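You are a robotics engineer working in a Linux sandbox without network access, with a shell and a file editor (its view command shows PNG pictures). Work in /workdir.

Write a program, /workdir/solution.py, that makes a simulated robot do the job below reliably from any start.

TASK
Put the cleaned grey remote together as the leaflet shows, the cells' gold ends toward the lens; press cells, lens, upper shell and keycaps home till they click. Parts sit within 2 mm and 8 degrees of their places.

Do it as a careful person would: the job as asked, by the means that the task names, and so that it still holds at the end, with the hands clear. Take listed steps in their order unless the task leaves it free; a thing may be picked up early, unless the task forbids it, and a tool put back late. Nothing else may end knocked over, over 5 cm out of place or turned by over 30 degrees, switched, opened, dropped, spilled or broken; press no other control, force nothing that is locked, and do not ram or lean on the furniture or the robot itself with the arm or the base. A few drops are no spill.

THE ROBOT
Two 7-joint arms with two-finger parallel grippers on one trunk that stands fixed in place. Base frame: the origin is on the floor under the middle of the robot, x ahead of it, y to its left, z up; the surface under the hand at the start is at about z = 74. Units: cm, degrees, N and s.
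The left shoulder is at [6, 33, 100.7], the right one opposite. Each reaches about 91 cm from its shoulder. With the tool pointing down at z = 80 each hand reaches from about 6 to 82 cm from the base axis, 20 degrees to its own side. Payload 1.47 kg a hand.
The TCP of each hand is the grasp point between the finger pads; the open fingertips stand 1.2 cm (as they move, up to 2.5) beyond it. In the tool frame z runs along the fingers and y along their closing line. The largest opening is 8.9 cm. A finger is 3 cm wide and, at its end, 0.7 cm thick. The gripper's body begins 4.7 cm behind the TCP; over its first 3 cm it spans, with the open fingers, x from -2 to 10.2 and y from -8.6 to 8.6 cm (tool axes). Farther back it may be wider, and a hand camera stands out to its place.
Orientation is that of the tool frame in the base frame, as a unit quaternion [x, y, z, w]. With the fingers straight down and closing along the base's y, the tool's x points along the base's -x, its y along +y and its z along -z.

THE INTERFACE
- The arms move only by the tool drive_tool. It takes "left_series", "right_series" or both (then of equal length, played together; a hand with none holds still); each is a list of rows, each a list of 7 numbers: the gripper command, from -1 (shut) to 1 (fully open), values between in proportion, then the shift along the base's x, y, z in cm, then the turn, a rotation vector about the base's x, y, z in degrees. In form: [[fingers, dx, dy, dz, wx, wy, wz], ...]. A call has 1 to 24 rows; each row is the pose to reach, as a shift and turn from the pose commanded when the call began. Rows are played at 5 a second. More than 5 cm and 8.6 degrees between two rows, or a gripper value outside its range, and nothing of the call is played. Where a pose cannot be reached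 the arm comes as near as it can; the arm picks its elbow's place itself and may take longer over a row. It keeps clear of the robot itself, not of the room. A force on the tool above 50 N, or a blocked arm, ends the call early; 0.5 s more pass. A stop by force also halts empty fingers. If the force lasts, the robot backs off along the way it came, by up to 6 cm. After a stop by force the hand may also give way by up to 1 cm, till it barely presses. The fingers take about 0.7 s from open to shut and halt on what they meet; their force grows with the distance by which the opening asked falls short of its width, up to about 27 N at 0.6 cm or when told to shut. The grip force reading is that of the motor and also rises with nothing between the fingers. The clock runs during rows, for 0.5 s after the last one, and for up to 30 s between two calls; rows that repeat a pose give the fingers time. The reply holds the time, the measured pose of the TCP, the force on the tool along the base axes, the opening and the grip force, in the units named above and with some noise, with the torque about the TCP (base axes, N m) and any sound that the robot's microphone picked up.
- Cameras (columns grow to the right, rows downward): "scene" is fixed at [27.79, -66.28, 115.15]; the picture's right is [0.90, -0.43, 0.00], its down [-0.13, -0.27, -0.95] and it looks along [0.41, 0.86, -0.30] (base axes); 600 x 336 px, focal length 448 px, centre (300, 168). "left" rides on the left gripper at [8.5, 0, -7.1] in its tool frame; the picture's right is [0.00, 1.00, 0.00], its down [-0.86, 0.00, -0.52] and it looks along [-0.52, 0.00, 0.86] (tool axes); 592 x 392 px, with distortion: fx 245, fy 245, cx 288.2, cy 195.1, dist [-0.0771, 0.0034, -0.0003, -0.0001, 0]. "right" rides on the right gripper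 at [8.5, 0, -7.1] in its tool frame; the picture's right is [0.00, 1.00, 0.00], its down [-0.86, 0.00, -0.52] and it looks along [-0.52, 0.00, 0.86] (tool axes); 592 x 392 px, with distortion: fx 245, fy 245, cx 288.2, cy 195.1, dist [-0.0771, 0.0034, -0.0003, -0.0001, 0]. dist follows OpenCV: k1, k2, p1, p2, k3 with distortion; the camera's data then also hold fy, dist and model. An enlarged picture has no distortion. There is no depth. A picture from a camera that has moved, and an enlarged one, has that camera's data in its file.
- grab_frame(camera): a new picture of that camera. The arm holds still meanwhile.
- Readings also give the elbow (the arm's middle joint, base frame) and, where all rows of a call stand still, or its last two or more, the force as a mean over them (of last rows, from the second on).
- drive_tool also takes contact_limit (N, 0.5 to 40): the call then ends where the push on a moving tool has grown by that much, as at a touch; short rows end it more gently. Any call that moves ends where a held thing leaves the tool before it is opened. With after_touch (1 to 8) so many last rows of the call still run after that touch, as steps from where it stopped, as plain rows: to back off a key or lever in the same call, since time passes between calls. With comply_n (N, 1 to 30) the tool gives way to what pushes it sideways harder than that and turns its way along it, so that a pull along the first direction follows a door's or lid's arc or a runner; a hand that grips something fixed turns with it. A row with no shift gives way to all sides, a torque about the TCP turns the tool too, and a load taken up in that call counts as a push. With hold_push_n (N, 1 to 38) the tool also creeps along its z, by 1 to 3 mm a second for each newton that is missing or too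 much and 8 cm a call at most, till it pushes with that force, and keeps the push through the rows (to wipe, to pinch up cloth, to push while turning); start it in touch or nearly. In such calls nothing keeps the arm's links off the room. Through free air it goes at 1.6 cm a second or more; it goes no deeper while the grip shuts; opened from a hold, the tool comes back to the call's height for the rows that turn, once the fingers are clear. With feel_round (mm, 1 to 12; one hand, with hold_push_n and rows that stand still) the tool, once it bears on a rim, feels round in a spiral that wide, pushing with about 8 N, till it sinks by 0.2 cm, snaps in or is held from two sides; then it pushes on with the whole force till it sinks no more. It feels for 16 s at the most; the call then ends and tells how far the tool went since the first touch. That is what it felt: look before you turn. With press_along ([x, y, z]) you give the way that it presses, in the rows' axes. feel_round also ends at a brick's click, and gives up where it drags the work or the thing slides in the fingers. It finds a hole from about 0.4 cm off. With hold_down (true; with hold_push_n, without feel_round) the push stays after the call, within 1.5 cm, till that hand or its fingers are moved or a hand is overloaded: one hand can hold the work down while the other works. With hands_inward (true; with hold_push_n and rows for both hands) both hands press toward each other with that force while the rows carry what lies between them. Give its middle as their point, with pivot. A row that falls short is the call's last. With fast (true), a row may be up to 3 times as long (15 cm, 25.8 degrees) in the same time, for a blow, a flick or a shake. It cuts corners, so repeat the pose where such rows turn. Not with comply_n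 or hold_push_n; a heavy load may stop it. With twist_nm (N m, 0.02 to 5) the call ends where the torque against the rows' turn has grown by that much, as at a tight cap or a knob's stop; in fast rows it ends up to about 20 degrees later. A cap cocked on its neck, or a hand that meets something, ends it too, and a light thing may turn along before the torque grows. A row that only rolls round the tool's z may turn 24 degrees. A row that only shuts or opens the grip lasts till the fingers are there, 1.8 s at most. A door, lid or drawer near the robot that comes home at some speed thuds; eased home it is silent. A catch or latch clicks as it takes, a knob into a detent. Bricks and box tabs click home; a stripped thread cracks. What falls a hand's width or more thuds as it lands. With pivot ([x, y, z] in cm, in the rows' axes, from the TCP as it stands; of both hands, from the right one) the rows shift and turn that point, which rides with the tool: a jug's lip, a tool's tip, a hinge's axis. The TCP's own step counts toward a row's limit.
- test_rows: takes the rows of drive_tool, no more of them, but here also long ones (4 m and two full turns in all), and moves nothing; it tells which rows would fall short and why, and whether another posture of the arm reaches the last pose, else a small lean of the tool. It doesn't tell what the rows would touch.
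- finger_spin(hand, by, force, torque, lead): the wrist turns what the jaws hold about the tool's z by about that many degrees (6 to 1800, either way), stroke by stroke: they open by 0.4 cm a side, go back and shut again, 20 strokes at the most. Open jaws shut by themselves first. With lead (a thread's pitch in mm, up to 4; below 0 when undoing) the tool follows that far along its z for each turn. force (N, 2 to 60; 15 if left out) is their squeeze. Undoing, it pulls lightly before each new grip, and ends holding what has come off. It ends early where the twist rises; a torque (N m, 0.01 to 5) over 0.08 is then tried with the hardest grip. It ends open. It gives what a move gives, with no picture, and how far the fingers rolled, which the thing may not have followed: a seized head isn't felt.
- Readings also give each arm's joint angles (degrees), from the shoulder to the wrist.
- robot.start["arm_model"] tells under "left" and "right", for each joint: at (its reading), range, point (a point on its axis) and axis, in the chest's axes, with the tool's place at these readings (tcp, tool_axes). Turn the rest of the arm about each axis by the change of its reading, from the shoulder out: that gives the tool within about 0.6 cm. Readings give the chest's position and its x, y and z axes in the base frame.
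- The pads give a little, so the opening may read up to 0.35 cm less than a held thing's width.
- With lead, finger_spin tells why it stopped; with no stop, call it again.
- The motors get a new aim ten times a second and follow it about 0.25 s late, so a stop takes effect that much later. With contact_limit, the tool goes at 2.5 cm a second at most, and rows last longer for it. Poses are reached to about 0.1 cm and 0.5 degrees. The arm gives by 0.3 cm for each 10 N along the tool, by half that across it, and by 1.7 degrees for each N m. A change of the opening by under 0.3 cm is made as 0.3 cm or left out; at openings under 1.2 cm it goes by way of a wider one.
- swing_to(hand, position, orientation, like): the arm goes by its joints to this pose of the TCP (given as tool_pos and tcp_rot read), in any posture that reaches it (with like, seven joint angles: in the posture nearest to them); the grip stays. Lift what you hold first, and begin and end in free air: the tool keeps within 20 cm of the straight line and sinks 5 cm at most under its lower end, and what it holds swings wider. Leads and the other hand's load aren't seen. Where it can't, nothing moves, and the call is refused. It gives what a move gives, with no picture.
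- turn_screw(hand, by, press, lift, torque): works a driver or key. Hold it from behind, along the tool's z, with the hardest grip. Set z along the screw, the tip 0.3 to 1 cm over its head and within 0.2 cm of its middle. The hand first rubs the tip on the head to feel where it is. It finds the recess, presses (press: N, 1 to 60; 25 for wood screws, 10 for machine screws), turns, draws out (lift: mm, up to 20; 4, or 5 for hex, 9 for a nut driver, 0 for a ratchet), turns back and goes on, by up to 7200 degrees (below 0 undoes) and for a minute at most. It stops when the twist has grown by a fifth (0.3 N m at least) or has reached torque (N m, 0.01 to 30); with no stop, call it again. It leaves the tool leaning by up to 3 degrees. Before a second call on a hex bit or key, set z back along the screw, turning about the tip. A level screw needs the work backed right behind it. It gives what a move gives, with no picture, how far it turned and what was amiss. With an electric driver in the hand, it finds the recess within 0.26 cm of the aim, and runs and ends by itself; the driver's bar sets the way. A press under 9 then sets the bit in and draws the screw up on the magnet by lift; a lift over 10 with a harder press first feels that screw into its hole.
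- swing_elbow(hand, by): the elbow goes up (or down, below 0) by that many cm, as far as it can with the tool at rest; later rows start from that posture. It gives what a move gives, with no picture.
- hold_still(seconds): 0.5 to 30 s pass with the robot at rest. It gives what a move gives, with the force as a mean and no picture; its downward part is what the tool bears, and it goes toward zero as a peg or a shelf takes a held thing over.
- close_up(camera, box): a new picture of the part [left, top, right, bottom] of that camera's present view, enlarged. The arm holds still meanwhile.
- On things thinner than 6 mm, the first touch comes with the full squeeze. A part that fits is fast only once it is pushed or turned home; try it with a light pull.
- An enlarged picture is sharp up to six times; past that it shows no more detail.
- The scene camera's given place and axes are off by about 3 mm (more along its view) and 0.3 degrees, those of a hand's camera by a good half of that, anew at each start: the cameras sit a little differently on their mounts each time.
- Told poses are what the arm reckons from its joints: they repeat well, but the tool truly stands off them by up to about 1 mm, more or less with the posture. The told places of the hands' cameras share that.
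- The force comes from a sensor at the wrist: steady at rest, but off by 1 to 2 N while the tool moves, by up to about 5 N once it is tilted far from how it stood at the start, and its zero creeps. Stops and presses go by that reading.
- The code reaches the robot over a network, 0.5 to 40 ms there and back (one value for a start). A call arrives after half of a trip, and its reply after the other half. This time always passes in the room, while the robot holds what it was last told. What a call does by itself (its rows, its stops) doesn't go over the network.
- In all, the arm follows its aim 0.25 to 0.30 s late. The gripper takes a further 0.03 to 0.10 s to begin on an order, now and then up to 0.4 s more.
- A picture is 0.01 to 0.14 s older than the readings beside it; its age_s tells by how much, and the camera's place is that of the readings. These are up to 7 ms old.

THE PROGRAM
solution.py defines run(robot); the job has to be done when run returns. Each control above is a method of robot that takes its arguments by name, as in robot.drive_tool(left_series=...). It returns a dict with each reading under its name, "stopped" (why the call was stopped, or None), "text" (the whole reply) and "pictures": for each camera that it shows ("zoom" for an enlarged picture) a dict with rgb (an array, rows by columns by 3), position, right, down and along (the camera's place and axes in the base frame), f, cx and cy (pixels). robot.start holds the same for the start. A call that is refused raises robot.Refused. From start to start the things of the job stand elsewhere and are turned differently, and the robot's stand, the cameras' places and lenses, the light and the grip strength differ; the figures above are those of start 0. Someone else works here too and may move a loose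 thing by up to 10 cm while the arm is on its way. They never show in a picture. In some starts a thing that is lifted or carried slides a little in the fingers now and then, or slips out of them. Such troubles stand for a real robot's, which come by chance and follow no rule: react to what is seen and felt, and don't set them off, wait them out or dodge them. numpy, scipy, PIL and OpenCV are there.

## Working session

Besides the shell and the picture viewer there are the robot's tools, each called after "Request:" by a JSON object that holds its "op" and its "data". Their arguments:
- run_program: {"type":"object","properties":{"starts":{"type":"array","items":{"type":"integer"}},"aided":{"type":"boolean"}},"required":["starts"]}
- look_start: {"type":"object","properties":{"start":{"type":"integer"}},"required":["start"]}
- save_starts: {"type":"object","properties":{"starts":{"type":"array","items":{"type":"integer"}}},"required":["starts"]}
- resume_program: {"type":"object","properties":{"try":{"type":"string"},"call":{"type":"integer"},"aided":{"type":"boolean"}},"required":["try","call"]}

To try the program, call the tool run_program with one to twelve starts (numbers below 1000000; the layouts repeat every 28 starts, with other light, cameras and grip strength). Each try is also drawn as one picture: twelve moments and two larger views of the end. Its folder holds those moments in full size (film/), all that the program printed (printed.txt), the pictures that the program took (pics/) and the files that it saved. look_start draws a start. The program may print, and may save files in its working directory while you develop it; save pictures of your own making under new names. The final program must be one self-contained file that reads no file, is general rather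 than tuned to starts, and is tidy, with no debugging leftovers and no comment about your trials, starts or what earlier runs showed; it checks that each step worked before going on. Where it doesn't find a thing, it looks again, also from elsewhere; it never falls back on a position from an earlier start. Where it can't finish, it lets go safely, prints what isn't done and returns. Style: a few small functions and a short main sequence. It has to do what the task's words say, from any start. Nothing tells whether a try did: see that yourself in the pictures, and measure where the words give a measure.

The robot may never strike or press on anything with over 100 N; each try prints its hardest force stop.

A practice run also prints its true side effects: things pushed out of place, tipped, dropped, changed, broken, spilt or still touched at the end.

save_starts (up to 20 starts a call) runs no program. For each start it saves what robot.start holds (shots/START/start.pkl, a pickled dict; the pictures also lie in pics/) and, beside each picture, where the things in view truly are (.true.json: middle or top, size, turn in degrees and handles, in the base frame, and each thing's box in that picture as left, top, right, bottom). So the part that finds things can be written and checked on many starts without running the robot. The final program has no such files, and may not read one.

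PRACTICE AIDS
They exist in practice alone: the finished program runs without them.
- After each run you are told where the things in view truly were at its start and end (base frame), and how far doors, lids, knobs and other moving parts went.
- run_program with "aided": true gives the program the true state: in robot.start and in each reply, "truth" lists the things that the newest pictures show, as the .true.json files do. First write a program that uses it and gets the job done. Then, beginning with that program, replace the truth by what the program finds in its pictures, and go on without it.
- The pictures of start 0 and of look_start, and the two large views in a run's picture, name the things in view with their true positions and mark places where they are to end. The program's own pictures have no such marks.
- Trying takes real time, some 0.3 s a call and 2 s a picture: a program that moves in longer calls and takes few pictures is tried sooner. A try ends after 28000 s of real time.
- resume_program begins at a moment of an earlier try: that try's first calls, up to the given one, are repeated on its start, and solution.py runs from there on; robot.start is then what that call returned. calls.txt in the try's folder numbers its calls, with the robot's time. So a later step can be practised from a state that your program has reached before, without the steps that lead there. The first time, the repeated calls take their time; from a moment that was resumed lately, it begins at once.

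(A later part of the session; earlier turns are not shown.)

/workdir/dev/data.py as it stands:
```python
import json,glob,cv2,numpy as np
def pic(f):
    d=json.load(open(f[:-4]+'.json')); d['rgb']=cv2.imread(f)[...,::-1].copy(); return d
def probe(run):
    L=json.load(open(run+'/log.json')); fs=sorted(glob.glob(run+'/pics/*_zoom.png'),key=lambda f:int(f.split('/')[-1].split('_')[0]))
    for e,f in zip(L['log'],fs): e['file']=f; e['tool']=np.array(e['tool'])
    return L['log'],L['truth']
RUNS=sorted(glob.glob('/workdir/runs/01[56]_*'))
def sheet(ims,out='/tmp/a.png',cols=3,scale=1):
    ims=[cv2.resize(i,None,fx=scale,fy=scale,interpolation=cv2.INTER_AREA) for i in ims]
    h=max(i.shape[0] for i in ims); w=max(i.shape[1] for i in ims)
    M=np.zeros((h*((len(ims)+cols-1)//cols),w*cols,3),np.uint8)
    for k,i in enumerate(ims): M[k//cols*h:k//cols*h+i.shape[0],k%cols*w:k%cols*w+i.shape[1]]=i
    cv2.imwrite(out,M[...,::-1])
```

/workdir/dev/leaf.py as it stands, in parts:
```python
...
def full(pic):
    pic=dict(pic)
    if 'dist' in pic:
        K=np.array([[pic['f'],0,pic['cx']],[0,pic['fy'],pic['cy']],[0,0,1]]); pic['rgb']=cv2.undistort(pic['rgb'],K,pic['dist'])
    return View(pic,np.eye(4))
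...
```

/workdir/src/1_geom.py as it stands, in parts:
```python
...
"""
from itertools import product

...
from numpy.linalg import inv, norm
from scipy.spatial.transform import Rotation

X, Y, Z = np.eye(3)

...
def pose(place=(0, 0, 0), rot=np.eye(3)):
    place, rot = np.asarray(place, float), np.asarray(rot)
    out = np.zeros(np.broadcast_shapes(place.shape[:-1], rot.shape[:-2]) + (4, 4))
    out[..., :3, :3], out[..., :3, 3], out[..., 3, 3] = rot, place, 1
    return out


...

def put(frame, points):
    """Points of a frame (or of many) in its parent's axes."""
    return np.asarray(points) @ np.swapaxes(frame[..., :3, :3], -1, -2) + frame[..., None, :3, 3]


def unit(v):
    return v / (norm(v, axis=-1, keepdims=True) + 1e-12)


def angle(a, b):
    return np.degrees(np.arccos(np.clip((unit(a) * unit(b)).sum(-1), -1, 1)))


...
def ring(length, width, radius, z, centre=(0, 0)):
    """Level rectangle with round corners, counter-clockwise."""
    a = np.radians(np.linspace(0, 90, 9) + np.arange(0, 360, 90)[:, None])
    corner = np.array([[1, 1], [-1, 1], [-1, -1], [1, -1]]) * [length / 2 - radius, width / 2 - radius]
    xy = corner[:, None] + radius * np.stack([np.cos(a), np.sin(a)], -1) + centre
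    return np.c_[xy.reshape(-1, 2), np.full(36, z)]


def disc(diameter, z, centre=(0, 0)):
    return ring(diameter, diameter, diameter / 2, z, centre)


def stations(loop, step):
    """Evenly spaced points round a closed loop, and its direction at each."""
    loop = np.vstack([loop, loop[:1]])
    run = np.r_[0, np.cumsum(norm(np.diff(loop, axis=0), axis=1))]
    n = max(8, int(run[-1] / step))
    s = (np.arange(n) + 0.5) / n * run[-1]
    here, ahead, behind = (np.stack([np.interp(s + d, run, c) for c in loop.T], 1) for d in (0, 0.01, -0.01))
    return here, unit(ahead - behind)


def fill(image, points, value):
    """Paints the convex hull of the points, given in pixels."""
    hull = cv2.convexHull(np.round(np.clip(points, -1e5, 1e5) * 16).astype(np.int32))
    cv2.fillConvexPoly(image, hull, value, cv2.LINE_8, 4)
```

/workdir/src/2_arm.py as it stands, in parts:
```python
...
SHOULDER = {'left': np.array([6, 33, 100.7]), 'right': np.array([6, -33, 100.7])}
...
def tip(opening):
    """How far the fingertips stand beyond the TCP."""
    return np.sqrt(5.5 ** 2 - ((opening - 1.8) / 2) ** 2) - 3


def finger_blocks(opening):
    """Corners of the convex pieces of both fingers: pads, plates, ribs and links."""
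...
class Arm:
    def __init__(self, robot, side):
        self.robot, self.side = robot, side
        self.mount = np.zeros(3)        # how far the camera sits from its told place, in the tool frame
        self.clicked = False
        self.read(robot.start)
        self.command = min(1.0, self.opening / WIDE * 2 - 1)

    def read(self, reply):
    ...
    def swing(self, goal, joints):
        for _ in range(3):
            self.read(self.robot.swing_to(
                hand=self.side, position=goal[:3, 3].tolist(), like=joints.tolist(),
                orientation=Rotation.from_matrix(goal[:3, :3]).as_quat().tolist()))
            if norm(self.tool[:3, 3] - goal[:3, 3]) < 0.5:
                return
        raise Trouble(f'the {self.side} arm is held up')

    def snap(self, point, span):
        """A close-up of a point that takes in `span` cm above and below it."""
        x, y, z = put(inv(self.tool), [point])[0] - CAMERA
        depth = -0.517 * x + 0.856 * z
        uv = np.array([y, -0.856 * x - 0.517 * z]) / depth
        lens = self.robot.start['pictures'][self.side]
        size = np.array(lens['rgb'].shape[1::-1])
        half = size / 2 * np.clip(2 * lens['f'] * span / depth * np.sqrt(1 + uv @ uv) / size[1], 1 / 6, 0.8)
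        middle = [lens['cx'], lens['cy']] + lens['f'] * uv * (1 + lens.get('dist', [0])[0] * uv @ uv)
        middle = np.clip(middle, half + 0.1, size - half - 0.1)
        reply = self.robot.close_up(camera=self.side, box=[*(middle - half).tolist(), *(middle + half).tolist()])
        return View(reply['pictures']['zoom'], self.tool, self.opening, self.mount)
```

View /tmp/a.png

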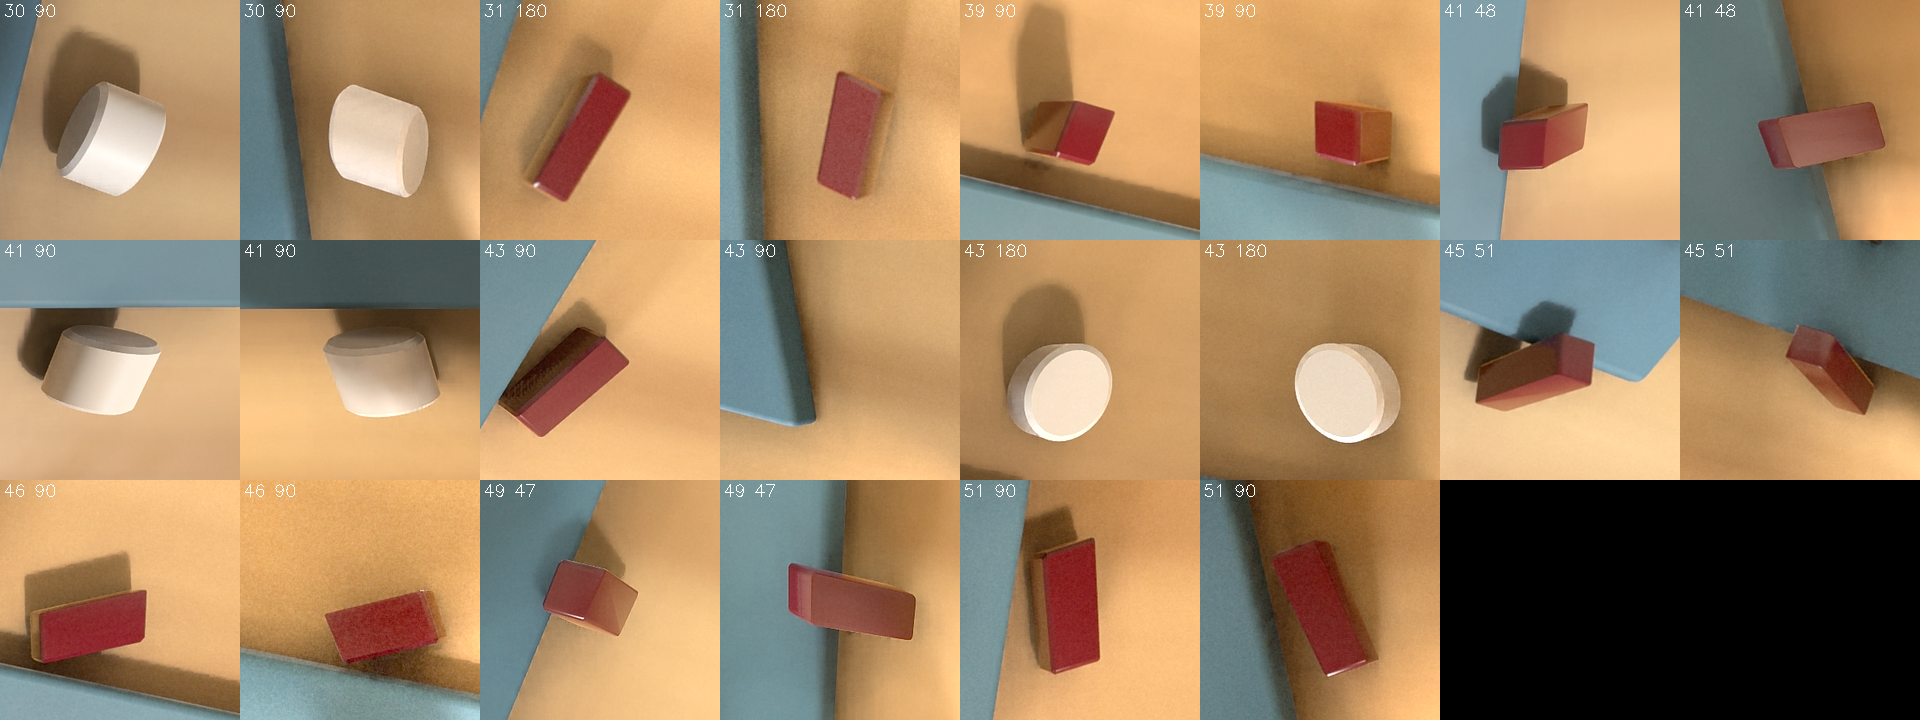

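```bash
cd /workdir && sed -i 's/^from scipy.spatial.transform import Rotation/from scipy.spatial import ConvexHull\nfrom scipy.spatial.transform import Rotation/' src/1_geom.py && sed -i 's/^X, Y, Z = np.eye(3)/X, Y, Z = np.eye(3)\nTABLE, MAT = 74.0, 74.9                 # heights of the table and of the work mat on it/' src/1_geom.py && python3 - <<'E'
s=open('src/1_geom.py').read()
a=s.index('def stations'); b=s.index('def fill')
s=s[:a]+s[b:]
s=s.replace('''def put(frame''','''def moved(frames, steps):
    """Poses after small steps: a shift in cm and a turn about their own middle in radians."""
    return pose(frames[..., :3, 3] + steps[..., :3], Rotation.from_rotvec(steps[..., 3:]).as_matrix() @ frames[..., :3, :3])


def between(a, b):
    """The step that leads from pose a to pose b."""
    return np.r_[b[:3, 3] - a[:3, 3], Rotation.from_matrix(b[:3, :3] @ a[:3, :3].T).as_rotvec()]


def put(frame''')
open('src/1_geom.py','w').write(s)
E
cat > src/3_parts.py <<'E'


# ---------------------------------------------------------------- the parts

class Shape:
    """A convex body about its middle, with x along it and z up. `marks` are outlines on its top."""

    def __init__(self, size, radius, bevels=(0, 0), marks=(), solid=True):
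        self.size, self.radius, self.bevels = np.array(size, float), radius, bevels
        (length, width, height), (low, high) = size, bevels
        levels = (low, -height / 2), (0, low - height / 2), (0, height / 2 - high), (high, height / 2)
        points = np.vstack([ring(length - 2 * b, width - 2 * b, max(radius - b, 0), z) for b, z in levels])
        self.points = np.unique(points.round(6), axis=0)
        hull = ConvexHull(self.points)
        normal = hull.equations[:, :3]
        lines = [(*self.points[np.delete(hull.simplices[i], k)], normal[i], normal[j])
                 for (i, k), j in np.ndenumerate(hull.neighbors)
                 if solid and i < j and angle(normal[i], normal[j]) > 1]
        lines += [(a, b, Z, Z) for loop in marks for a, b in zip(loop, np.roll(loop, 1, 0)) if norm(a - b) > 1e-4]
        step, rows = 0.04 + length / 120, []
        for a, b, left, right in lines:
            n = int(np.ceil(norm(b - a) / step))
            rows += [(a + (b - a) * (k + 0.5) / n, (b - a) / n / step, left, right) for k in range(n)]
        self.stations = np.array(rows)
        self.crease = abs(angle(self.stations[:, 2], self.stations[:, 3]) - 15) > 14.5

    def edges(self, view, frame):
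        """Points on the lines that a view shows, and the lines' directions there."""
        point, along, left, right = self.stations.transpose(1, 0, 2)
        sight = put(inv(frame), [view.eye]) - point
        a, b = (sight * left).sum(1) > 0, (sight * right).sum(1) > 0
        shown = (a != b) | (a & self.crease)
        return point[shown], along[shown]


def keys(z):
    """Outlines of the pockets in the upper shell."""
    return [loop for y in (1.4, -1.4) for loop in (
        disc(1.68, z, (6.9, y)), ring(3.68, 1.59, 0.79, z, (3.2, y)), ring(1.69, 1.69, 0.35, z, (-0.9, y)),
        disc(1.68, z, (-3.7, y)), disc(1.68, z, (-6.5, y)))]


def holes(z):
    return [disc(0.54, z, centre) for centre in ((6.6, 0), (-6.6, -1.2))]


CELL = Shape((1.05, 1.05, 4.4), 0.525, (0.02, 0.02))
LENS = Shape((2.0, 0.8, 0.9), 0, (0.09, 0))
ROUND = Shape((1.6, 1.6, 1.3), 0.8, (0.12, 0.08))
SQUARE = Shape((1.6, 1.6, 1.3), 0.3, (0.1, 0))
LONG = Shape((3.6, 1.5, 1.3), 0.75, (0.1, 0))
BOARD = Shape((15, 4.4, 0.2), 0.3, marks=holes(0.1))
KEY_MAT = Shape((15, 4.4, 0.3), 0.3, marks=holes(0.15))
UPPER = Shape((17.6, 5.8, 1.5), 0.9, marks=keys(0.75))
E
cat > src/4_see.py <<'E'


# ---------------------------------------------------------------- seeing

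# Bounds on a pixel's share of red, its share of green, green less blue, and its brightness (the mat's: 1).
COLOURS = {
    'teal': ((0.0, 0.33), (0.325, 0.40), (-0.07, 0.07), (0.1, 9)),
    'wood': ((0.445, 0.58), (0.295, 0.35), (0.08, 0.19), (0.5, 9)),
    'blue': ((0.0, 0.36), (0.2, 0.36), (-1, -0.075), (0.1, 9)),
    'green': ((0.0, 0.42), (0.41, 1), (0.08, 1), (0.1, 9)),
    'red': ((0.40, 1), (0.0, 0.29), (-1, 0.12), (0.1, 9)),
    'orange': ((0.58, 1), (0.22, 0.315), (0.16, 1), (0.3, 9)),
    'yellow': ((0.44, 1), (0.368, 0.5), (0.24, 1), (0.3, 9)),
    'gold': ((0.44, 0.62), (0.325, 0.368), (0.185, 0.32), (0.4, 9)),
    'white': ((0.345, 0.445), (0.31, 0.355), (0, 0.115), (0.75, 9)),
    'black': ((0.335, 0.49), (0.29, 0.37), (-0.03, 0.14), (0, 0.62))}
TEAL = np.array([0.275, 0.356, 0.369])
COMPASS = disc(2, 0)[:, :2].reshape(4, 9, 2)[:, :8].reshape(-1, 2).astype(np.float32)
RANDOM = np.random.default_rng(0)


class View:
    """An enlarged picture from a hand's camera."""

    def __init__(self, picture, arm):
        self.arm, self.tool, self.opening = arm, arm.tool, arm.opening
        self.told = np.array(picture['position'])
        self.axes = np.array([picture['right'], picture['down'], picture['along']]).T
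        self.f, self.centre = picture['f'], np.array([picture['cx'], picture['cy']])
        self.rgb = cv2.GaussianBlur(picture['rgb'].astype(np.float32), (0, 0), 0.7)
        self.clear = np.zeros(self.rgb.shape[:2], np.uint8)
        self.clear[3:-3, 3:-3] = 1
        self.fingers = [put(self.tool, block) for block in finger_blocks(self.opening)]

    @property
    def eye(self):
        return self.told + self.tool[:3, :3] @ self.arm.mount

    def project(self, points):
        q = (points - self.eye) @ self.axes
        return q[..., :2] / np.maximum(q[..., 2:], 0.5) * self.f + self.centre

    def ray(self, uv):
        return unit(np.insert((np.array(uv, float) - self.centre) / self.f, 2, 1, -1) @ self.axes.T)

    def without(self, blocks):
        """The same view with whatever these convex bodies hide left out."""
        view, cover = copy(self), np.zeros_like(self.clear)
        for block in blocks:
            fill(cover, self.project(block), 1)
        view.clear = self.clear & (1 - cv2.dilate(cover, np.ones((7, 7))))
        return view

    def mask(self, colour):
        rgb = cv2.GaussianBlur(self.rgb, (0, 0), 0.8) * self.arm.gain + 1e-3
        bright = rgb.sum(2)
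        r, g, b = rgb.transpose(2, 0, 1) / bright
        within = [(low < v) & (v < high) for v, (low, high) in zip((r, g, g - b, bright), COLOURS[colour])]
        return np.all(within, 0) & (self.clear > 0)


def find_edges(view, points, along, reach):
    """Looks across projected lines: their pixels and normals, the way to the nearest edge, and its strength."""
    uv = view.project(points)
    tangent = unit(view.project(points + 0.01 * along) - uv)
    normal = tangent[:, ::-1] * [1, -1]
    s = np.arange(-reach - 1.5, reach + 1.6, 0.5)
    line = uv[:, None] + s[:, None] * normal[:, None]
    profile = sum(cv2.remap(view.rgb, (line + t * tangent[:, None]).astype(np.float32), None, cv2.INTER_LINEAR,
                            borderMode=cv2.BORDER_REPLICATE) for t in (-3, -1.5, 0, 1.5, 3))
    profile = np.log(profile / 5 + 12)
    slope, s = norm(profile[:, 4:] - profile[:, :-4], axis=2), s[3:-3]
    before, here, after = slope[:, :-2], slope[:, 1:-1], slope[:, 2:]
    merit = np.where((here >= before) & (here > after), here / (here + 0.15), 0) * np.exp(-(s / reach) ** 2 * 1.5)
    best = np.arange(len(uv)), merit.argmax(1)
    shift = 0.25 * (before - after)[best] / np.minimum((before - 2 * here + after)[best], -1e-6)
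    strength = np.where(merit[best] > 0, here[best] ** 2 / (here[best] ** 2 + 0.07 ** 2), 0)
    return uv, normal, s[best[1]] + np.clip(shift, -0.5, 0.5), strength


def match(view, edges, frame, reach):
    """One view's equations for a step of the frame: gradients, offsets in pixels, weights and lengths."""
    points, along = edges(view, frame)
    points, along = put(frame, points), along @ frame[:3, :3].T
    pixel = np.clip(view.project(points), 0, np.array(view.clear.shape[::-1]) - 1).astype(int)
    shown = view.clear[pixel[:, 1], pixel[:, 0]] > 0
    if not shown.any():
        return np.zeros((0, 9))
    points, along = points[shown], along[shown]
    uv, normal, offset, strength = find_edges(view, points, along, reach)
    gradient = np.stack([((view.project(points + 0.001 * a) - uv) * normal).sum(1) / 0.001 for a in (X, Y, Z)], 1)
    length = norm(np.cross(along, unit(points - view.eye)), axis=1)
    return np.c_[gradient, np.cross(points - frame[:3, 3], gradient), offset, strength, length]


def fit(views, edges, guess, spread, reach=0.25, start=None):
    """Draws a model's lines onto the edges in the views.

    `spread` tells how far each of the six components of a step from the guess is likely to go (cm, degrees).
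    Gives the pose, the share of the lines that is seen, and the evidence for them.
    """
    frame = guess if start is None else start
    prior = 1 / (np.array(spread, float) * np.repeat([1, np.pi / 180], 3)) ** 2
    scales = [view.f / norm(view.eye - frame[:3, 3]) for view in views]
    for share in (1, 1, 0.7, 0.5, 0.35, 0.2, 0.1, 0, 0):
        reaches = [max(3, round(reach * share * scale)) for scale in scales]
        found = [match(view, edges, frame, r) for view, r in zip(views, reaches)]
        rows, soft = np.vstack(found), np.repeat(reaches, [len(f) for f in found]) / 3
        gradient, (offset, strength, length) = rows[:, :6], rows[:, 6:].T
        step = np.zeros(6)
        for k in (2, 1.3, 1):
            weight = 0.2 * strength * length / (1 + ((offset - gradient @ step) / (k * soft)) ** 2) ** 2
            step = np.linalg.solve(gradient.T * weight @ gradient + np.diag(prior),
                                   gradient.T @ (weight * offset) + prior * between(frame, guess))
        frame = moved(frame, step)
    seen = strength * np.exp(-((offset - gradient @ step) / 1.2) ** 2)
    return frame, seen @ length / (length.sum() + 10), (seen - 0.3) @ length


def overlap(view, sums, points, frames):
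    """Sums a picture over the outline of a convex body in many poses; `sums` run along its rows."""
    uv = view.project(put(frames, points)).astype(np.float32)
    corner = np.take_along_axis(uv, (COMPASS @ uv.transpose(0, 2, 1)).argmax(2)[..., None], 1)
    side = np.roll(corner, -1, 1) - corner
    top, height = corner[..., 1].min(1), np.ptp(corner[..., 1], axis=1)
    y = top[:, None] + height[:, None] * np.linspace(0.025, 0.975, 20, dtype=np.float32)
    down, up = side[..., 1] > 0.01, side[..., 1] < -0.01
    x = corner[..., :1] + (y[:, None] - corner[..., 1:]) * (side[..., 0] / np.where(down | up, side[..., 1], 1))[..., None]
    ends = np.where(down[..., None], x, 1e4).min(1), np.where(up[..., None], x, -1e4).max(1)
    right, left = (cv2.remap(sums, e, y, cv2.INTER_LINEAR, borderMode=cv2.BORDER_REPLICATE) for e in ends)
    return (right - left).mean(1) * height


def evolve(score, frames, rounds=14):
    """Breeds the best-scoring pose from a crowd of them."""
    for size in np.geomspace(1, 0.07, rounds):
        frames = np.repeat(frames[np.argsort(-score(frames))[:15]], 10, 0)
        steps = RANDOM.normal(size=(len(frames), 6)) * size * np.repeat([0.2, 0.2], 3)
        steps *= RANDOM.random(steps.shape) < 0.6
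        steps[::10] = 0
        frames = moved(frames, steps)
    values = score(frames)
    return frames[values.argmax()], values.max()
E
sed -i 's/^from itertools import product/from copy import copy\nfrom itertools import product/' src/1_geom.py
python3 - <<'E'
s=open('/workdir/src/2_arm.py').read()
s=s.replace("View(reply['pictures']['zoom'], self.tool, self.opening, self.mount)","View(reply['pictures']['zoom'], self)")
s=s.replace("        self.clicked = False\n","        self.gain = np.full(3, 1 / 220, np.float32)\n        self.clicked = False\n")
open('/workdir/src/2_arm.py','w').write(s)
E
cat > dev/off.py <<'E'
import sys,glob,time; sys.path.insert(0,'/workdir/dev')
from data import *
for f in sorted(glob.glob('/workdir/src/*.py')): exec(compile(open(f).read(),f,'exec'))
np.set_printoptions(precision=3,suppress=True,linewidth=190)
class A:
    def __init__(s,side): s.side=side; s.mount=np.zeros(3); s.gain=np.full(3,1/220,np.float32)
def load(run):
    L,T=probe(run); arms={s:A(s) for s in SHOULDER}; V=[]
    for e in L:
        a=arms[e['side']]; a.tool=e['tool']; a.opening=e['opening']; v=View(pic(e['file']),a); v.tag=e['tag']; v.point=np.array(e['point']); V.append(v)
    return arms,V,T
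def draw(v,items=(),box=None,scale=1,gam=0.7):
    im=(255*np.clip(v.rgb/np.percentile(v.rgb,99.7),0,1)**gam).astype(np.uint8)
    im[v.clear==0]//=2
    im=cv2.resize(im,None,fx=scale,fy=scale,interpolation=cv2.INTER_CUBIC)
    for edges,fr in items:
        P,_=edges(v,fr)
        for u in (v.project(put(fr,P))+.5)*scale-.5:
            if abs(u).max()<5000: cv2.circle(im,tuple(np.round(u).astype(int).tolist()),0 if scale<2 else 1,(0,255,255),-1)
    if box is not None:
        c=(v.project(box[0])*scale).astype(int); r=box[1]; im=cv2.copyMakeBorder(im,r,r,r,r,0); c=np.clip(c,0,np.array(im.shape[1::-1])-2*r); im=im[c[1]:c[1]+2*r,c[0]:c[0]+2*r]
    return im.copy()
E
cat > /tmp/f.py <<'E'
exec(open('/workdir/dev/off.py').read())
PAD=Shape((2.8,0.2,3.6),0); 
def finger_edges(view,frame):
    y,z=view.opening/2,tip(view.opening)
    out=[]
    for s in (1,-1):
        for a,b in (((-1.4,0,-0.2),(-1.4,0,-3.4)),((-1.2,0,-0.1),(1.2,0,-0.1)),((-1.1,.65,0),(1.1,.65,0)),((-1.35,.25,-0.04),(-1.35,.6,-0.04)),((-.7,1.3,-.85),(.7,1.3,-.85)),((-.75,.8,-.85),(-.75,1.25,-.85))):
            a,b=(np.array([a,b])+[0,y,z])*[1,s,1]; n=int(norm(b-a)/0.06)+1
            out+=[(p,unit(b-a)) for p in np.linspace(a,b,n)]
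    return np.array(out).transpose(1,0,2)
ims=[]
for r in RUNS:
    arms,V,T=load(r)
    for s in arms:
        vs=[v for v in V if v.tag=='fingers' and v.arm.side==s]; o=[]
        for v in vs:
            fr,q,ev=fit([v],finger_edges,v.tool,[.3,.3,.3,.01,.01,.01],0.5); o+=[*(inv(v.tool)@fr)[:3,3],q]
            if r in RUNS[:1]: ims.append(draw(v,[(finger_edges,fr)],scale=1.6))
        print(r[-2:],s[0],np.array(o))
sheet(ims,cols=2)
E
python3 /tmp/f.py
```

```text
30 l [-0.045 -0.091  0.117  0.524 -0.056 -0.08   0.152  0.492]
30 r [ 0.038  0.02  -0.293  0.518 -0.009 -0.012 -0.269  0.52 ]
31 l [ 0.246  0.149 -0.017  0.59   0.201  0.133 -0.002  0.542]
31 r [ 0.158 -0.162 -0.296  0.535  0.112 -0.148 -0.252  0.52 ]
36 l [ 0.137 -0.082 -0.294  0.526  0.149 -0.074 -0.337  0.491]
36 r [-0.101 -0.     0.085  0.539 -0.142  0.033  0.044  0.543]
38 l [ 0.052  0.018 -0.058  0.481  0.075  0.047 -0.107  0.467]
38 r [ 0.903 -0.094 -0.764  0.187 -0.135 -0.231 -0.193  0.531]
39 l [-0.146  0.11   0.075  0.581 -0.158  0.08   0.063  0.583]
39 r [-0.103 -0.04  -0.017  0.555 -0.105 -0.074 -0.059  0.546]
41 l [ 0.037 -0.108 -0.016  0.584  0.005 -0.158  0.013  0.552]
41 r [ 0.114 -0.101 -0.326  0.515  0.111 -0.089 -0.34   0.497]
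43 l [-0.077 -0.003  0.126  0.582  0.057 -0.018  0.036  0.562]
43 r [-0.26   0.038 -0.004  0.529 -0.228  0.04  -0.124  0.557]
45 l [-0.216  0.049  0.285  0.576 -0.251  0.058  0.301  0.573]
45 r [-0.01   0.052 -0.     0.533  0.029  0.019  0.025  0.511]
46 l [-0.026  0.095 -0.025  0.598 -0.006  0.107 -0.052  0.577]
46 r [-0.141 -0.124  0.177  0.601 -0.058 -0.14   0.111  0.6  ]
49 l [-0.047  0.139  0.158  0.585 -0.047  0.092  0.128  0.6  ]
49 r [ 0.187  0.062 -0.377  0.535  0.172  0.022 -0.405  0.529]
51 l [-0.046  0.129  0.201  0.544 -0.131  0.127  0.222  0.517]
51 r [ 0.115  0.051 -0.305  0.516  0.086  0.045 -0.376  0.563]
54 l [-0.027  0.005 -0.087  0.531 -0.139  0.011 -0.07   0.606]
54 r [ 0.096  0.12  -0.133  0.577  0.008  0.091 -0.103  0.589]
56 l [ 0.006 -0.039 -0.195  0.509 -0.009 -0.095 -0.11   0.482]
56 r [ 0.085 -0.069 -0.132  0.512  0.059 -0.055 -0.111  0.52 ]
```

View /tmp/a.png

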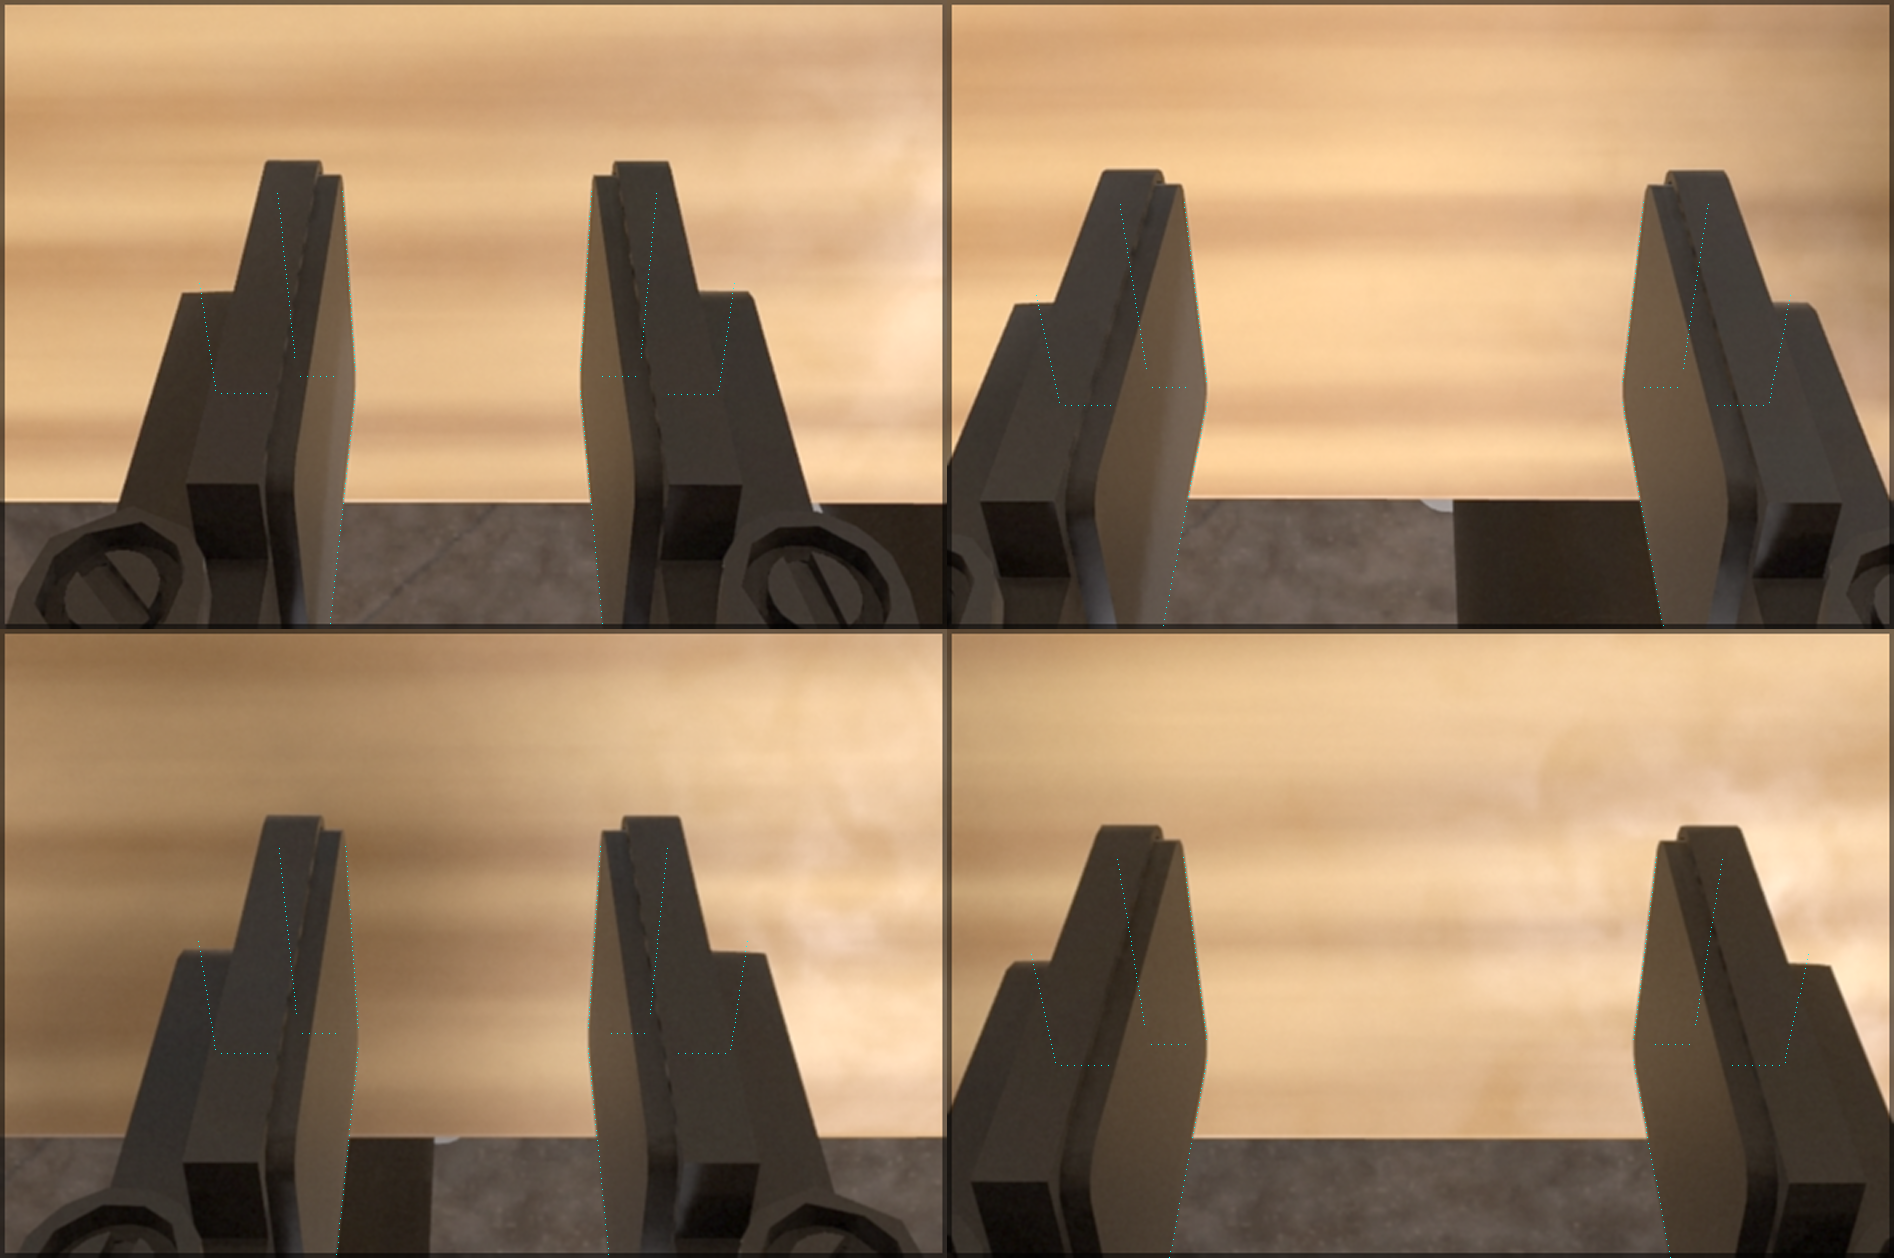

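```bash
cd /workdir && python3 - <<'E'
s=open('/tmp/f.py').read()
a=s.index("        for a,b in ("); b=s.index("            a,b=(np")
s=s[:a]+"        for a,b in (((-1.4,0,-0.3),(-1.4,0,-2)),((-1.2,0,-0.1),(1.2,0,-0.1)),((1.5,.65,-.4),(1.5,.65,-1.5)),((1.42,.25,-0.09),(1.42,.6,-0.09)),((.75,1.3,-1),(.75,1.3,-2.5)),((.75,.85,-.85),(.75,1.25,-.85))):\n"+s[b:]
open('/tmp/f.py','w').write(s)
E
python3 /tmp/f.py
```

```text
30 l [ 0.215 -0.068 -0.048  0.417  0.247 -0.076  0.15   0.531]
30 r [ 0.296 -0.001 -0.453  0.404  0.264 -0.011 -0.271  0.524]
31 l [ 0.471  0.138 -0.104  0.395  0.424  0.125  0.008  0.532]
31 r [ 0.292 -0.169 -0.362  0.455  0.22  -0.154 -0.253  0.458]
36 l [ 0.34  -0.062 -0.424  0.422  0.358 -0.067 -0.334  0.528]
36 r [ 0.129 -0.015 -0.082  0.404  0.053  0.033  0.042  0.495]
38 l [ 0.275  0.027 -0.168  0.4    0.303  0.049 -0.106  0.528]
38 r [ 0.184 -0.238 -0.335  0.287  0.143 -0.231 -0.192  0.542]
39 l [ 0.079  0.092 -0.084  0.398  0.099  0.081  0.059  0.535]
39 r [ 0.198 -0.044 -0.073  0.411  0.142 -0.072 -0.06   0.518]
41 l [ 0.244 -0.124 -0.116  0.47   0.237 -0.158  0.02   0.503]
41 r [ 0.365 -0.105 -0.348  0.511  0.34  -0.089 -0.342  0.548]
43 l [ 0.236  0.03  -0.087  0.468  0.302 -0.016  0.035  0.546]
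43 r [ 0.051  0.062 -0.288  0.385  0.031  0.04  -0.125  0.517]
45 l [ 0.015  0.038  0.096  0.392 -0.011  0.059  0.296  0.553]
45 r [ 0.292  0.046 -0.197  0.314  0.253  0.026  0.032  0.515]
46 l [ 0.244  0.091 -0.126  0.337  0.255  0.11  -0.047  0.547]
46 r [ 0.136 -0.142  0.002  0.418  0.169 -0.138  0.108  0.537]
49 l [ 0.187  0.163 -0.068  0.454  0.225  0.096  0.127  0.538]
49 r [ 0.506  0.059 -0.4    0.469  0.444  0.021 -0.407  0.503]
51 l [0.21  0.128 0.133 0.466 0.131 0.126 0.221 0.531]
51 r [ 0.365  0.067 -0.538  0.345  0.35   0.047 -0.378  0.548]
54 l [ 0.165  0.008 -0.309  0.338  0.142  0.013 -0.076  0.536]
54 r [ 0.353  0.115 -0.19   0.479  0.265  0.089 -0.104  0.522]
56 l [ 0.245 -0.038 -0.208  0.533  0.226 -0.094 -0.111  0.544]
56 r [ 0.371 -0.094 -0.357  0.471  0.328 -0.059 -0.11   0.533]
```

View /tmp/a.png

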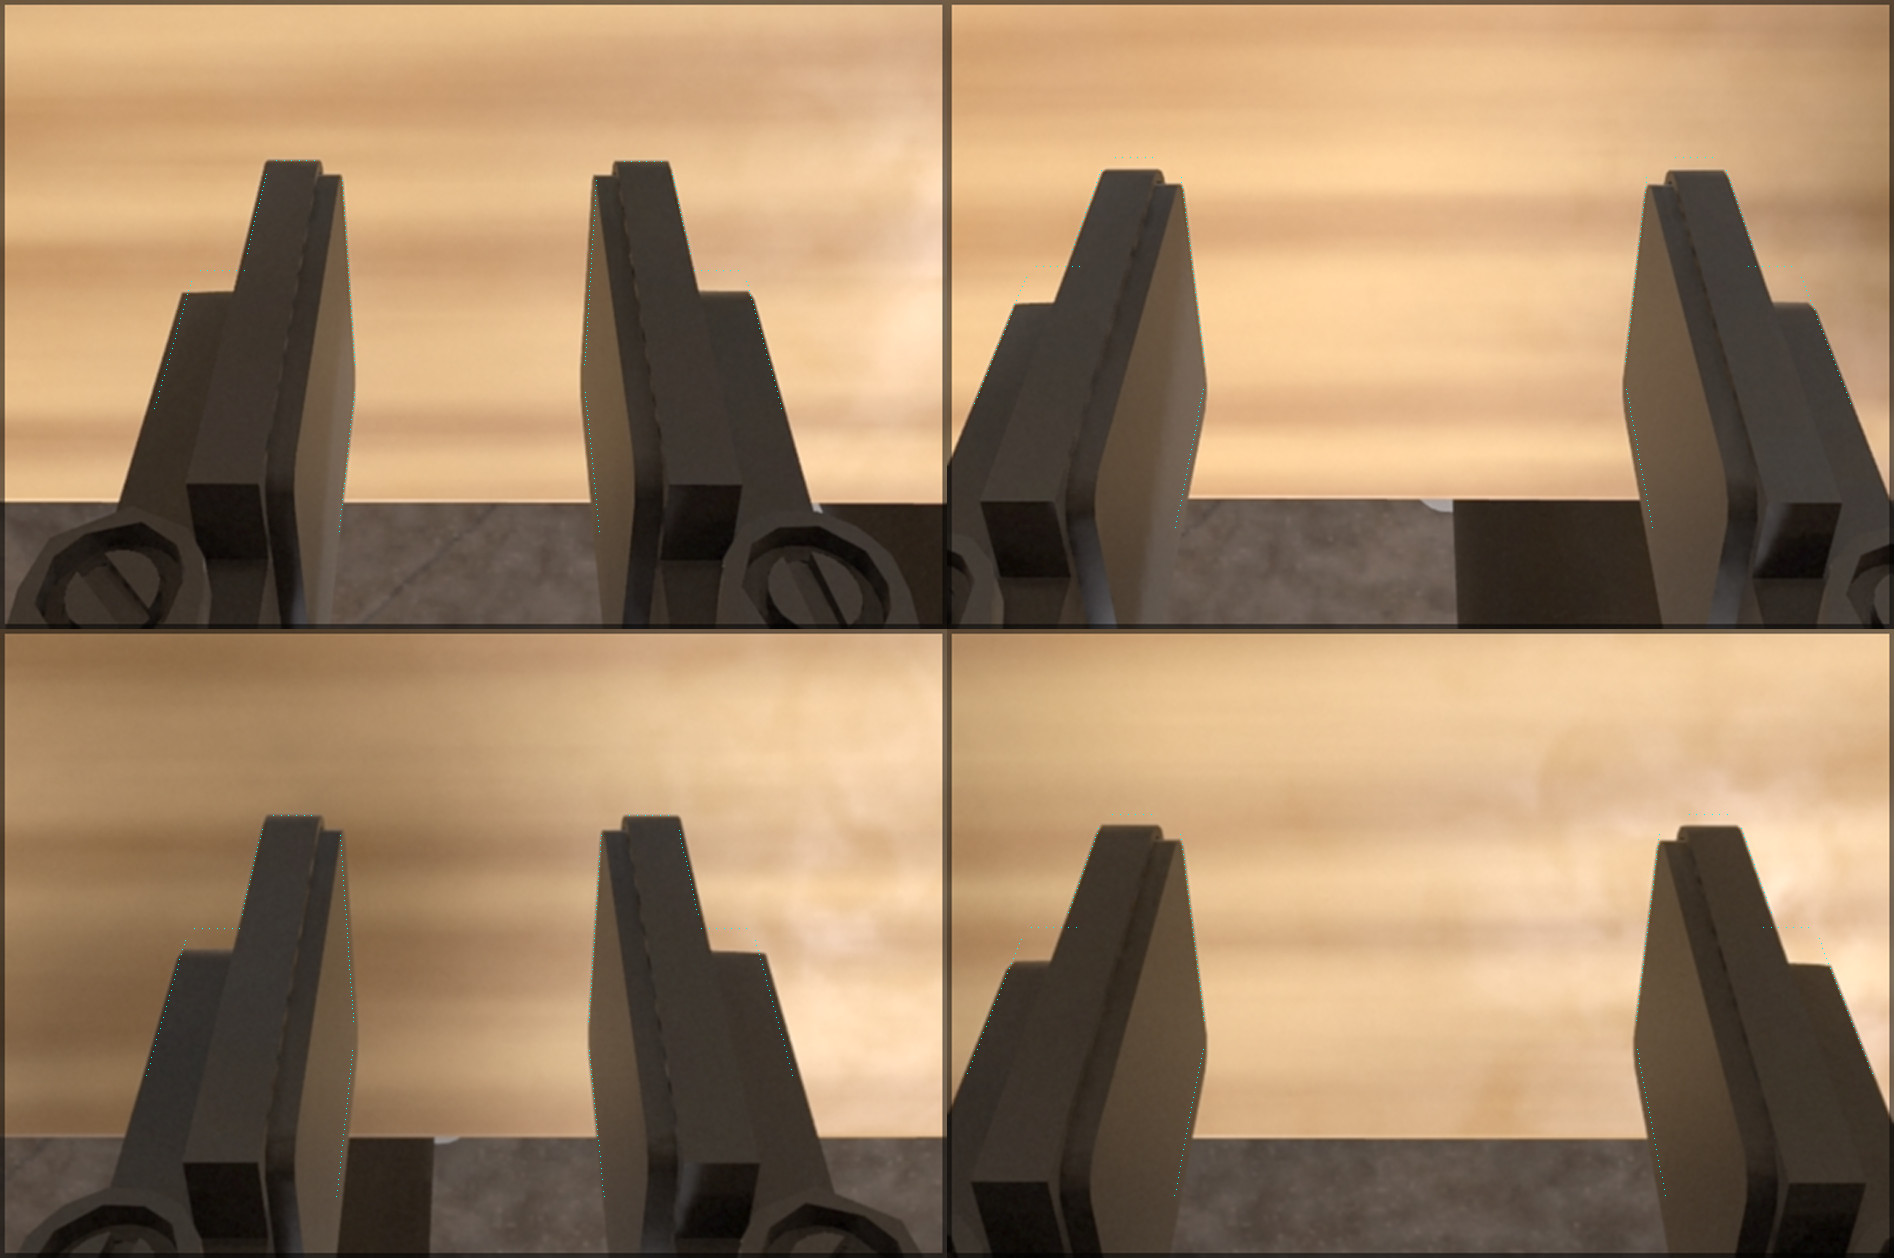

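```bash
cd /workdir && cat > /tmp/f.py <<'E'
exec(open('/workdir/dev/off.py').read())
def mk(segs):
  def finger_edges(view,frame):
    y,z=view.opening/2,tip(view.opening)
    out=[]
    for s in (1,-1):
        for a,b in segs:
            a,b=(np.array([a,b])+[0,y,z])*[1,s,1]; n=int(norm(b-a)/0.06)+1
            out+=[(p,unit(b-a)) for p in np.linspace(a,b,n)]
    return np.array(out).transpose(1,0,2)
  return finger_edges
base=mk((((-1.4,0,-0.3),(-1.4,0,-1.8)),((-1.2,0,-0.1),(1.2,0,-0.1)),((1.41,.25,-0.09),(1.41,.55,-0.09)),((1.41,.28,-0.09),(1.41,.58,-0.09)),((1.41,.26,-0.09),(1.41,.56,-0.09))))
rest=[((1.5,.65,-.4),(1.5,.65,-.6)),((1.5,.65,-1.3),(1.5,.65,-1.5)),((.75,1.3,-1.3),(.75,1.3,-1.5)),((.75,1.3,-2.3),(.75,1.3,-2.5)),((.75,1.0,-.85),(.75,1.25,-.85)),((1.41,.25,-0.09),(1.41,.55,-0.09)),((1.4,.02,-.1),(1.4,.15,-.1))]
ims=[];O=[];Rr={2.4:[],4.4:[]}
for r in RUNS:
    arms,V,T=load(r)
    for s in arms:
        vs=[v for v in V if v.tag=='fingers' and v.arm.side==s]; o=[]
        for v in vs:
            fr,q,ev=fit([v],base,v.tool,[.3,.3,.3,.01,.01,.01],0.45); o+=[*(inv(v.tool)@fr)[:3,3],q]
            res=[]
            for sg in rest:
                m=match(v,mk([sg]),fr,25); n=len(m)//2
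                g=m[:n,:3]@v.tool[:3,:3]; k=2 if sg[0][2]==sg[1][2] else 1
                res.append(np.median(m[:n,6]/g[:,k]) if n else np.nan)
            Rr[round(v.opening*5)/5].append(res)
        print(r[-2:],s[0],np.array(o)); O.append(o)
O=np.array(O); print(np.median(O,0),O.std(0),np.median(O[:,:3]-O[:,4:7],0),(O[:,:3]-O[:,4:7]).std(0))
for k in Rr: print(k,np.nanmedian(Rr[k],0))
E
python3 /tmp/f.py
```

```text
30 l [ 0.09  -0.09   0.133  0.791  0.105 -0.077  0.154  0.668]
30 r [ 0.168  0.021 -0.279  0.761  0.139 -0.01  -0.266  0.647]
31 l [0.354 0.147 0.01  0.806 0.307 0.124 0.019 0.638]
31 r [ 0.237 -0.164 -0.29   0.825  0.222 -0.153 -0.246  0.71 ]
36 l [ 0.236 -0.078 -0.277  0.805  0.241 -0.066 -0.325  0.669]
36 r [-0.001  0.001  0.1    0.801 -0.035  0.034  0.053  0.72 ]
38 l [ 0.176  0.02  -0.048  0.784  0.203  0.049 -0.1    0.688]
38 r [ 0.351 -0.172 -0.583  0.587  0.017 -0.232 -0.185  0.666]
39 l [-0.037  0.109  0.078  0.785 -0.025  0.081  0.067  0.677]
39 r [ 0.033 -0.039  0.005  0.791  0.025 -0.07  -0.054  0.67 ]
41 l [ 0.15  -0.113  0.008  0.802  0.124 -0.163  0.031  0.725]
41 r [ 0.216 -0.103 -0.307  0.83   0.227 -0.088 -0.336  0.698]
43 l [ 0.072 -0.     0.149  0.768  0.177 -0.018  0.038  0.691]
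43 r [-0.147  0.037 -0.021  0.786 -0.101  0.038 -0.116  0.688]
45 l [-0.126  0.05   0.291  0.842 -0.132  0.06   0.308  0.715]
45 r [0.13  0.056 0.025 0.743 0.139 0.028 0.04  0.637]
46 l [ 0.102  0.098  0.002  0.79   0.127  0.111 -0.042  0.68 ]
46 r [ 0.003 -0.124  0.186  0.793  0.053 -0.138  0.118  0.7  ]
49 l [0.052 0.142 0.126 0.799 0.09  0.098 0.136 0.658]
49 r [ 0.31   0.06  -0.361  0.77   0.307  0.021 -0.402  0.665]
51 l [0.06  0.129 0.213 0.834 0.003 0.126 0.228 0.696]
51 r [ 0.221  0.055 -0.346  0.776  0.224  0.048 -0.374  0.663]
54 l [ 0.035  0.004 -0.14   0.822 -0.003  0.013 -0.071  0.675]
54 r [ 0.19   0.12  -0.134  0.82   0.138  0.089 -0.098  0.668]
56 l [ 0.108 -0.039 -0.181  0.829  0.115 -0.096 -0.105  0.687]
56 r [ 0.203 -0.072 -0.127  0.775  0.194 -0.058 -0.102  0.668]
[ 0.119  0.012 -0.01   0.792  0.125  0.017 -0.062  0.676] [0.127 0.093 0.208 0.047 0.115 0.095 0.182 0.023] [-0.     0.011 -0.009] [0.073 0.026 0.091]
2.4 [ 0.041  0.042  0.068  0.07  -0.334  0.001 -0.203]
4.4 [ 0.044  0.043  0.062  0.066 -0.327  0.001 -0.201]
```

```bash
cd /workdir && cat > /tmp/s.py <<'E'
exec(open('/workdir/dev/off.py').read())
import vis
vs=vis.load('012_start5')
print([(i,v.tag) for i,v in enumerate(vs)])
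vs2=vis.load('014_start16'); print([(i,v.tag) for i,v in enumerate(vs2)])
vs3=vis.load('011_start5'); print([(i,v.tag) for i,v in enumerate(vs3)])
vs4=vis.load('010_start5'); print([(i,v.tag) for i,v in enumerate(vs4)])
sheet([(255*(v.rgb/255)**.7).astype(np.uint8) for v in (vs4+vs3+vs)[::2]][:24],cols=4,scale=0.8)
E
python3 /tmp/s.py
```

```text
[(0, 'over slot'), (1, 'lens down'), (2, 'lens let go'), (3, 'lens pressed'), (4, 'board held'), (5, 'board over'), (6, 'board laid'), (7, 'mat held'), (8, 'mat over'), (9, 'mat laid'), (10, 'upper held'), (11, 'upper laid'), (12, 'upper pressed')]
[(0, 'lens held'), (1, 'lens down'), (2, 'lens let go'), (3, 'lens pressed')]
[(0, 'cell held'), (1, 'cell down'), (2, 'cell pressed'), (3, 'lens held'), (4, 'slot')]
[(0, 'cell held'), (1, 'cell hover'), (2, 'cell down'), (3, 'cell released'), (4, 'cell pressed'), (5, 'cell2')]
```

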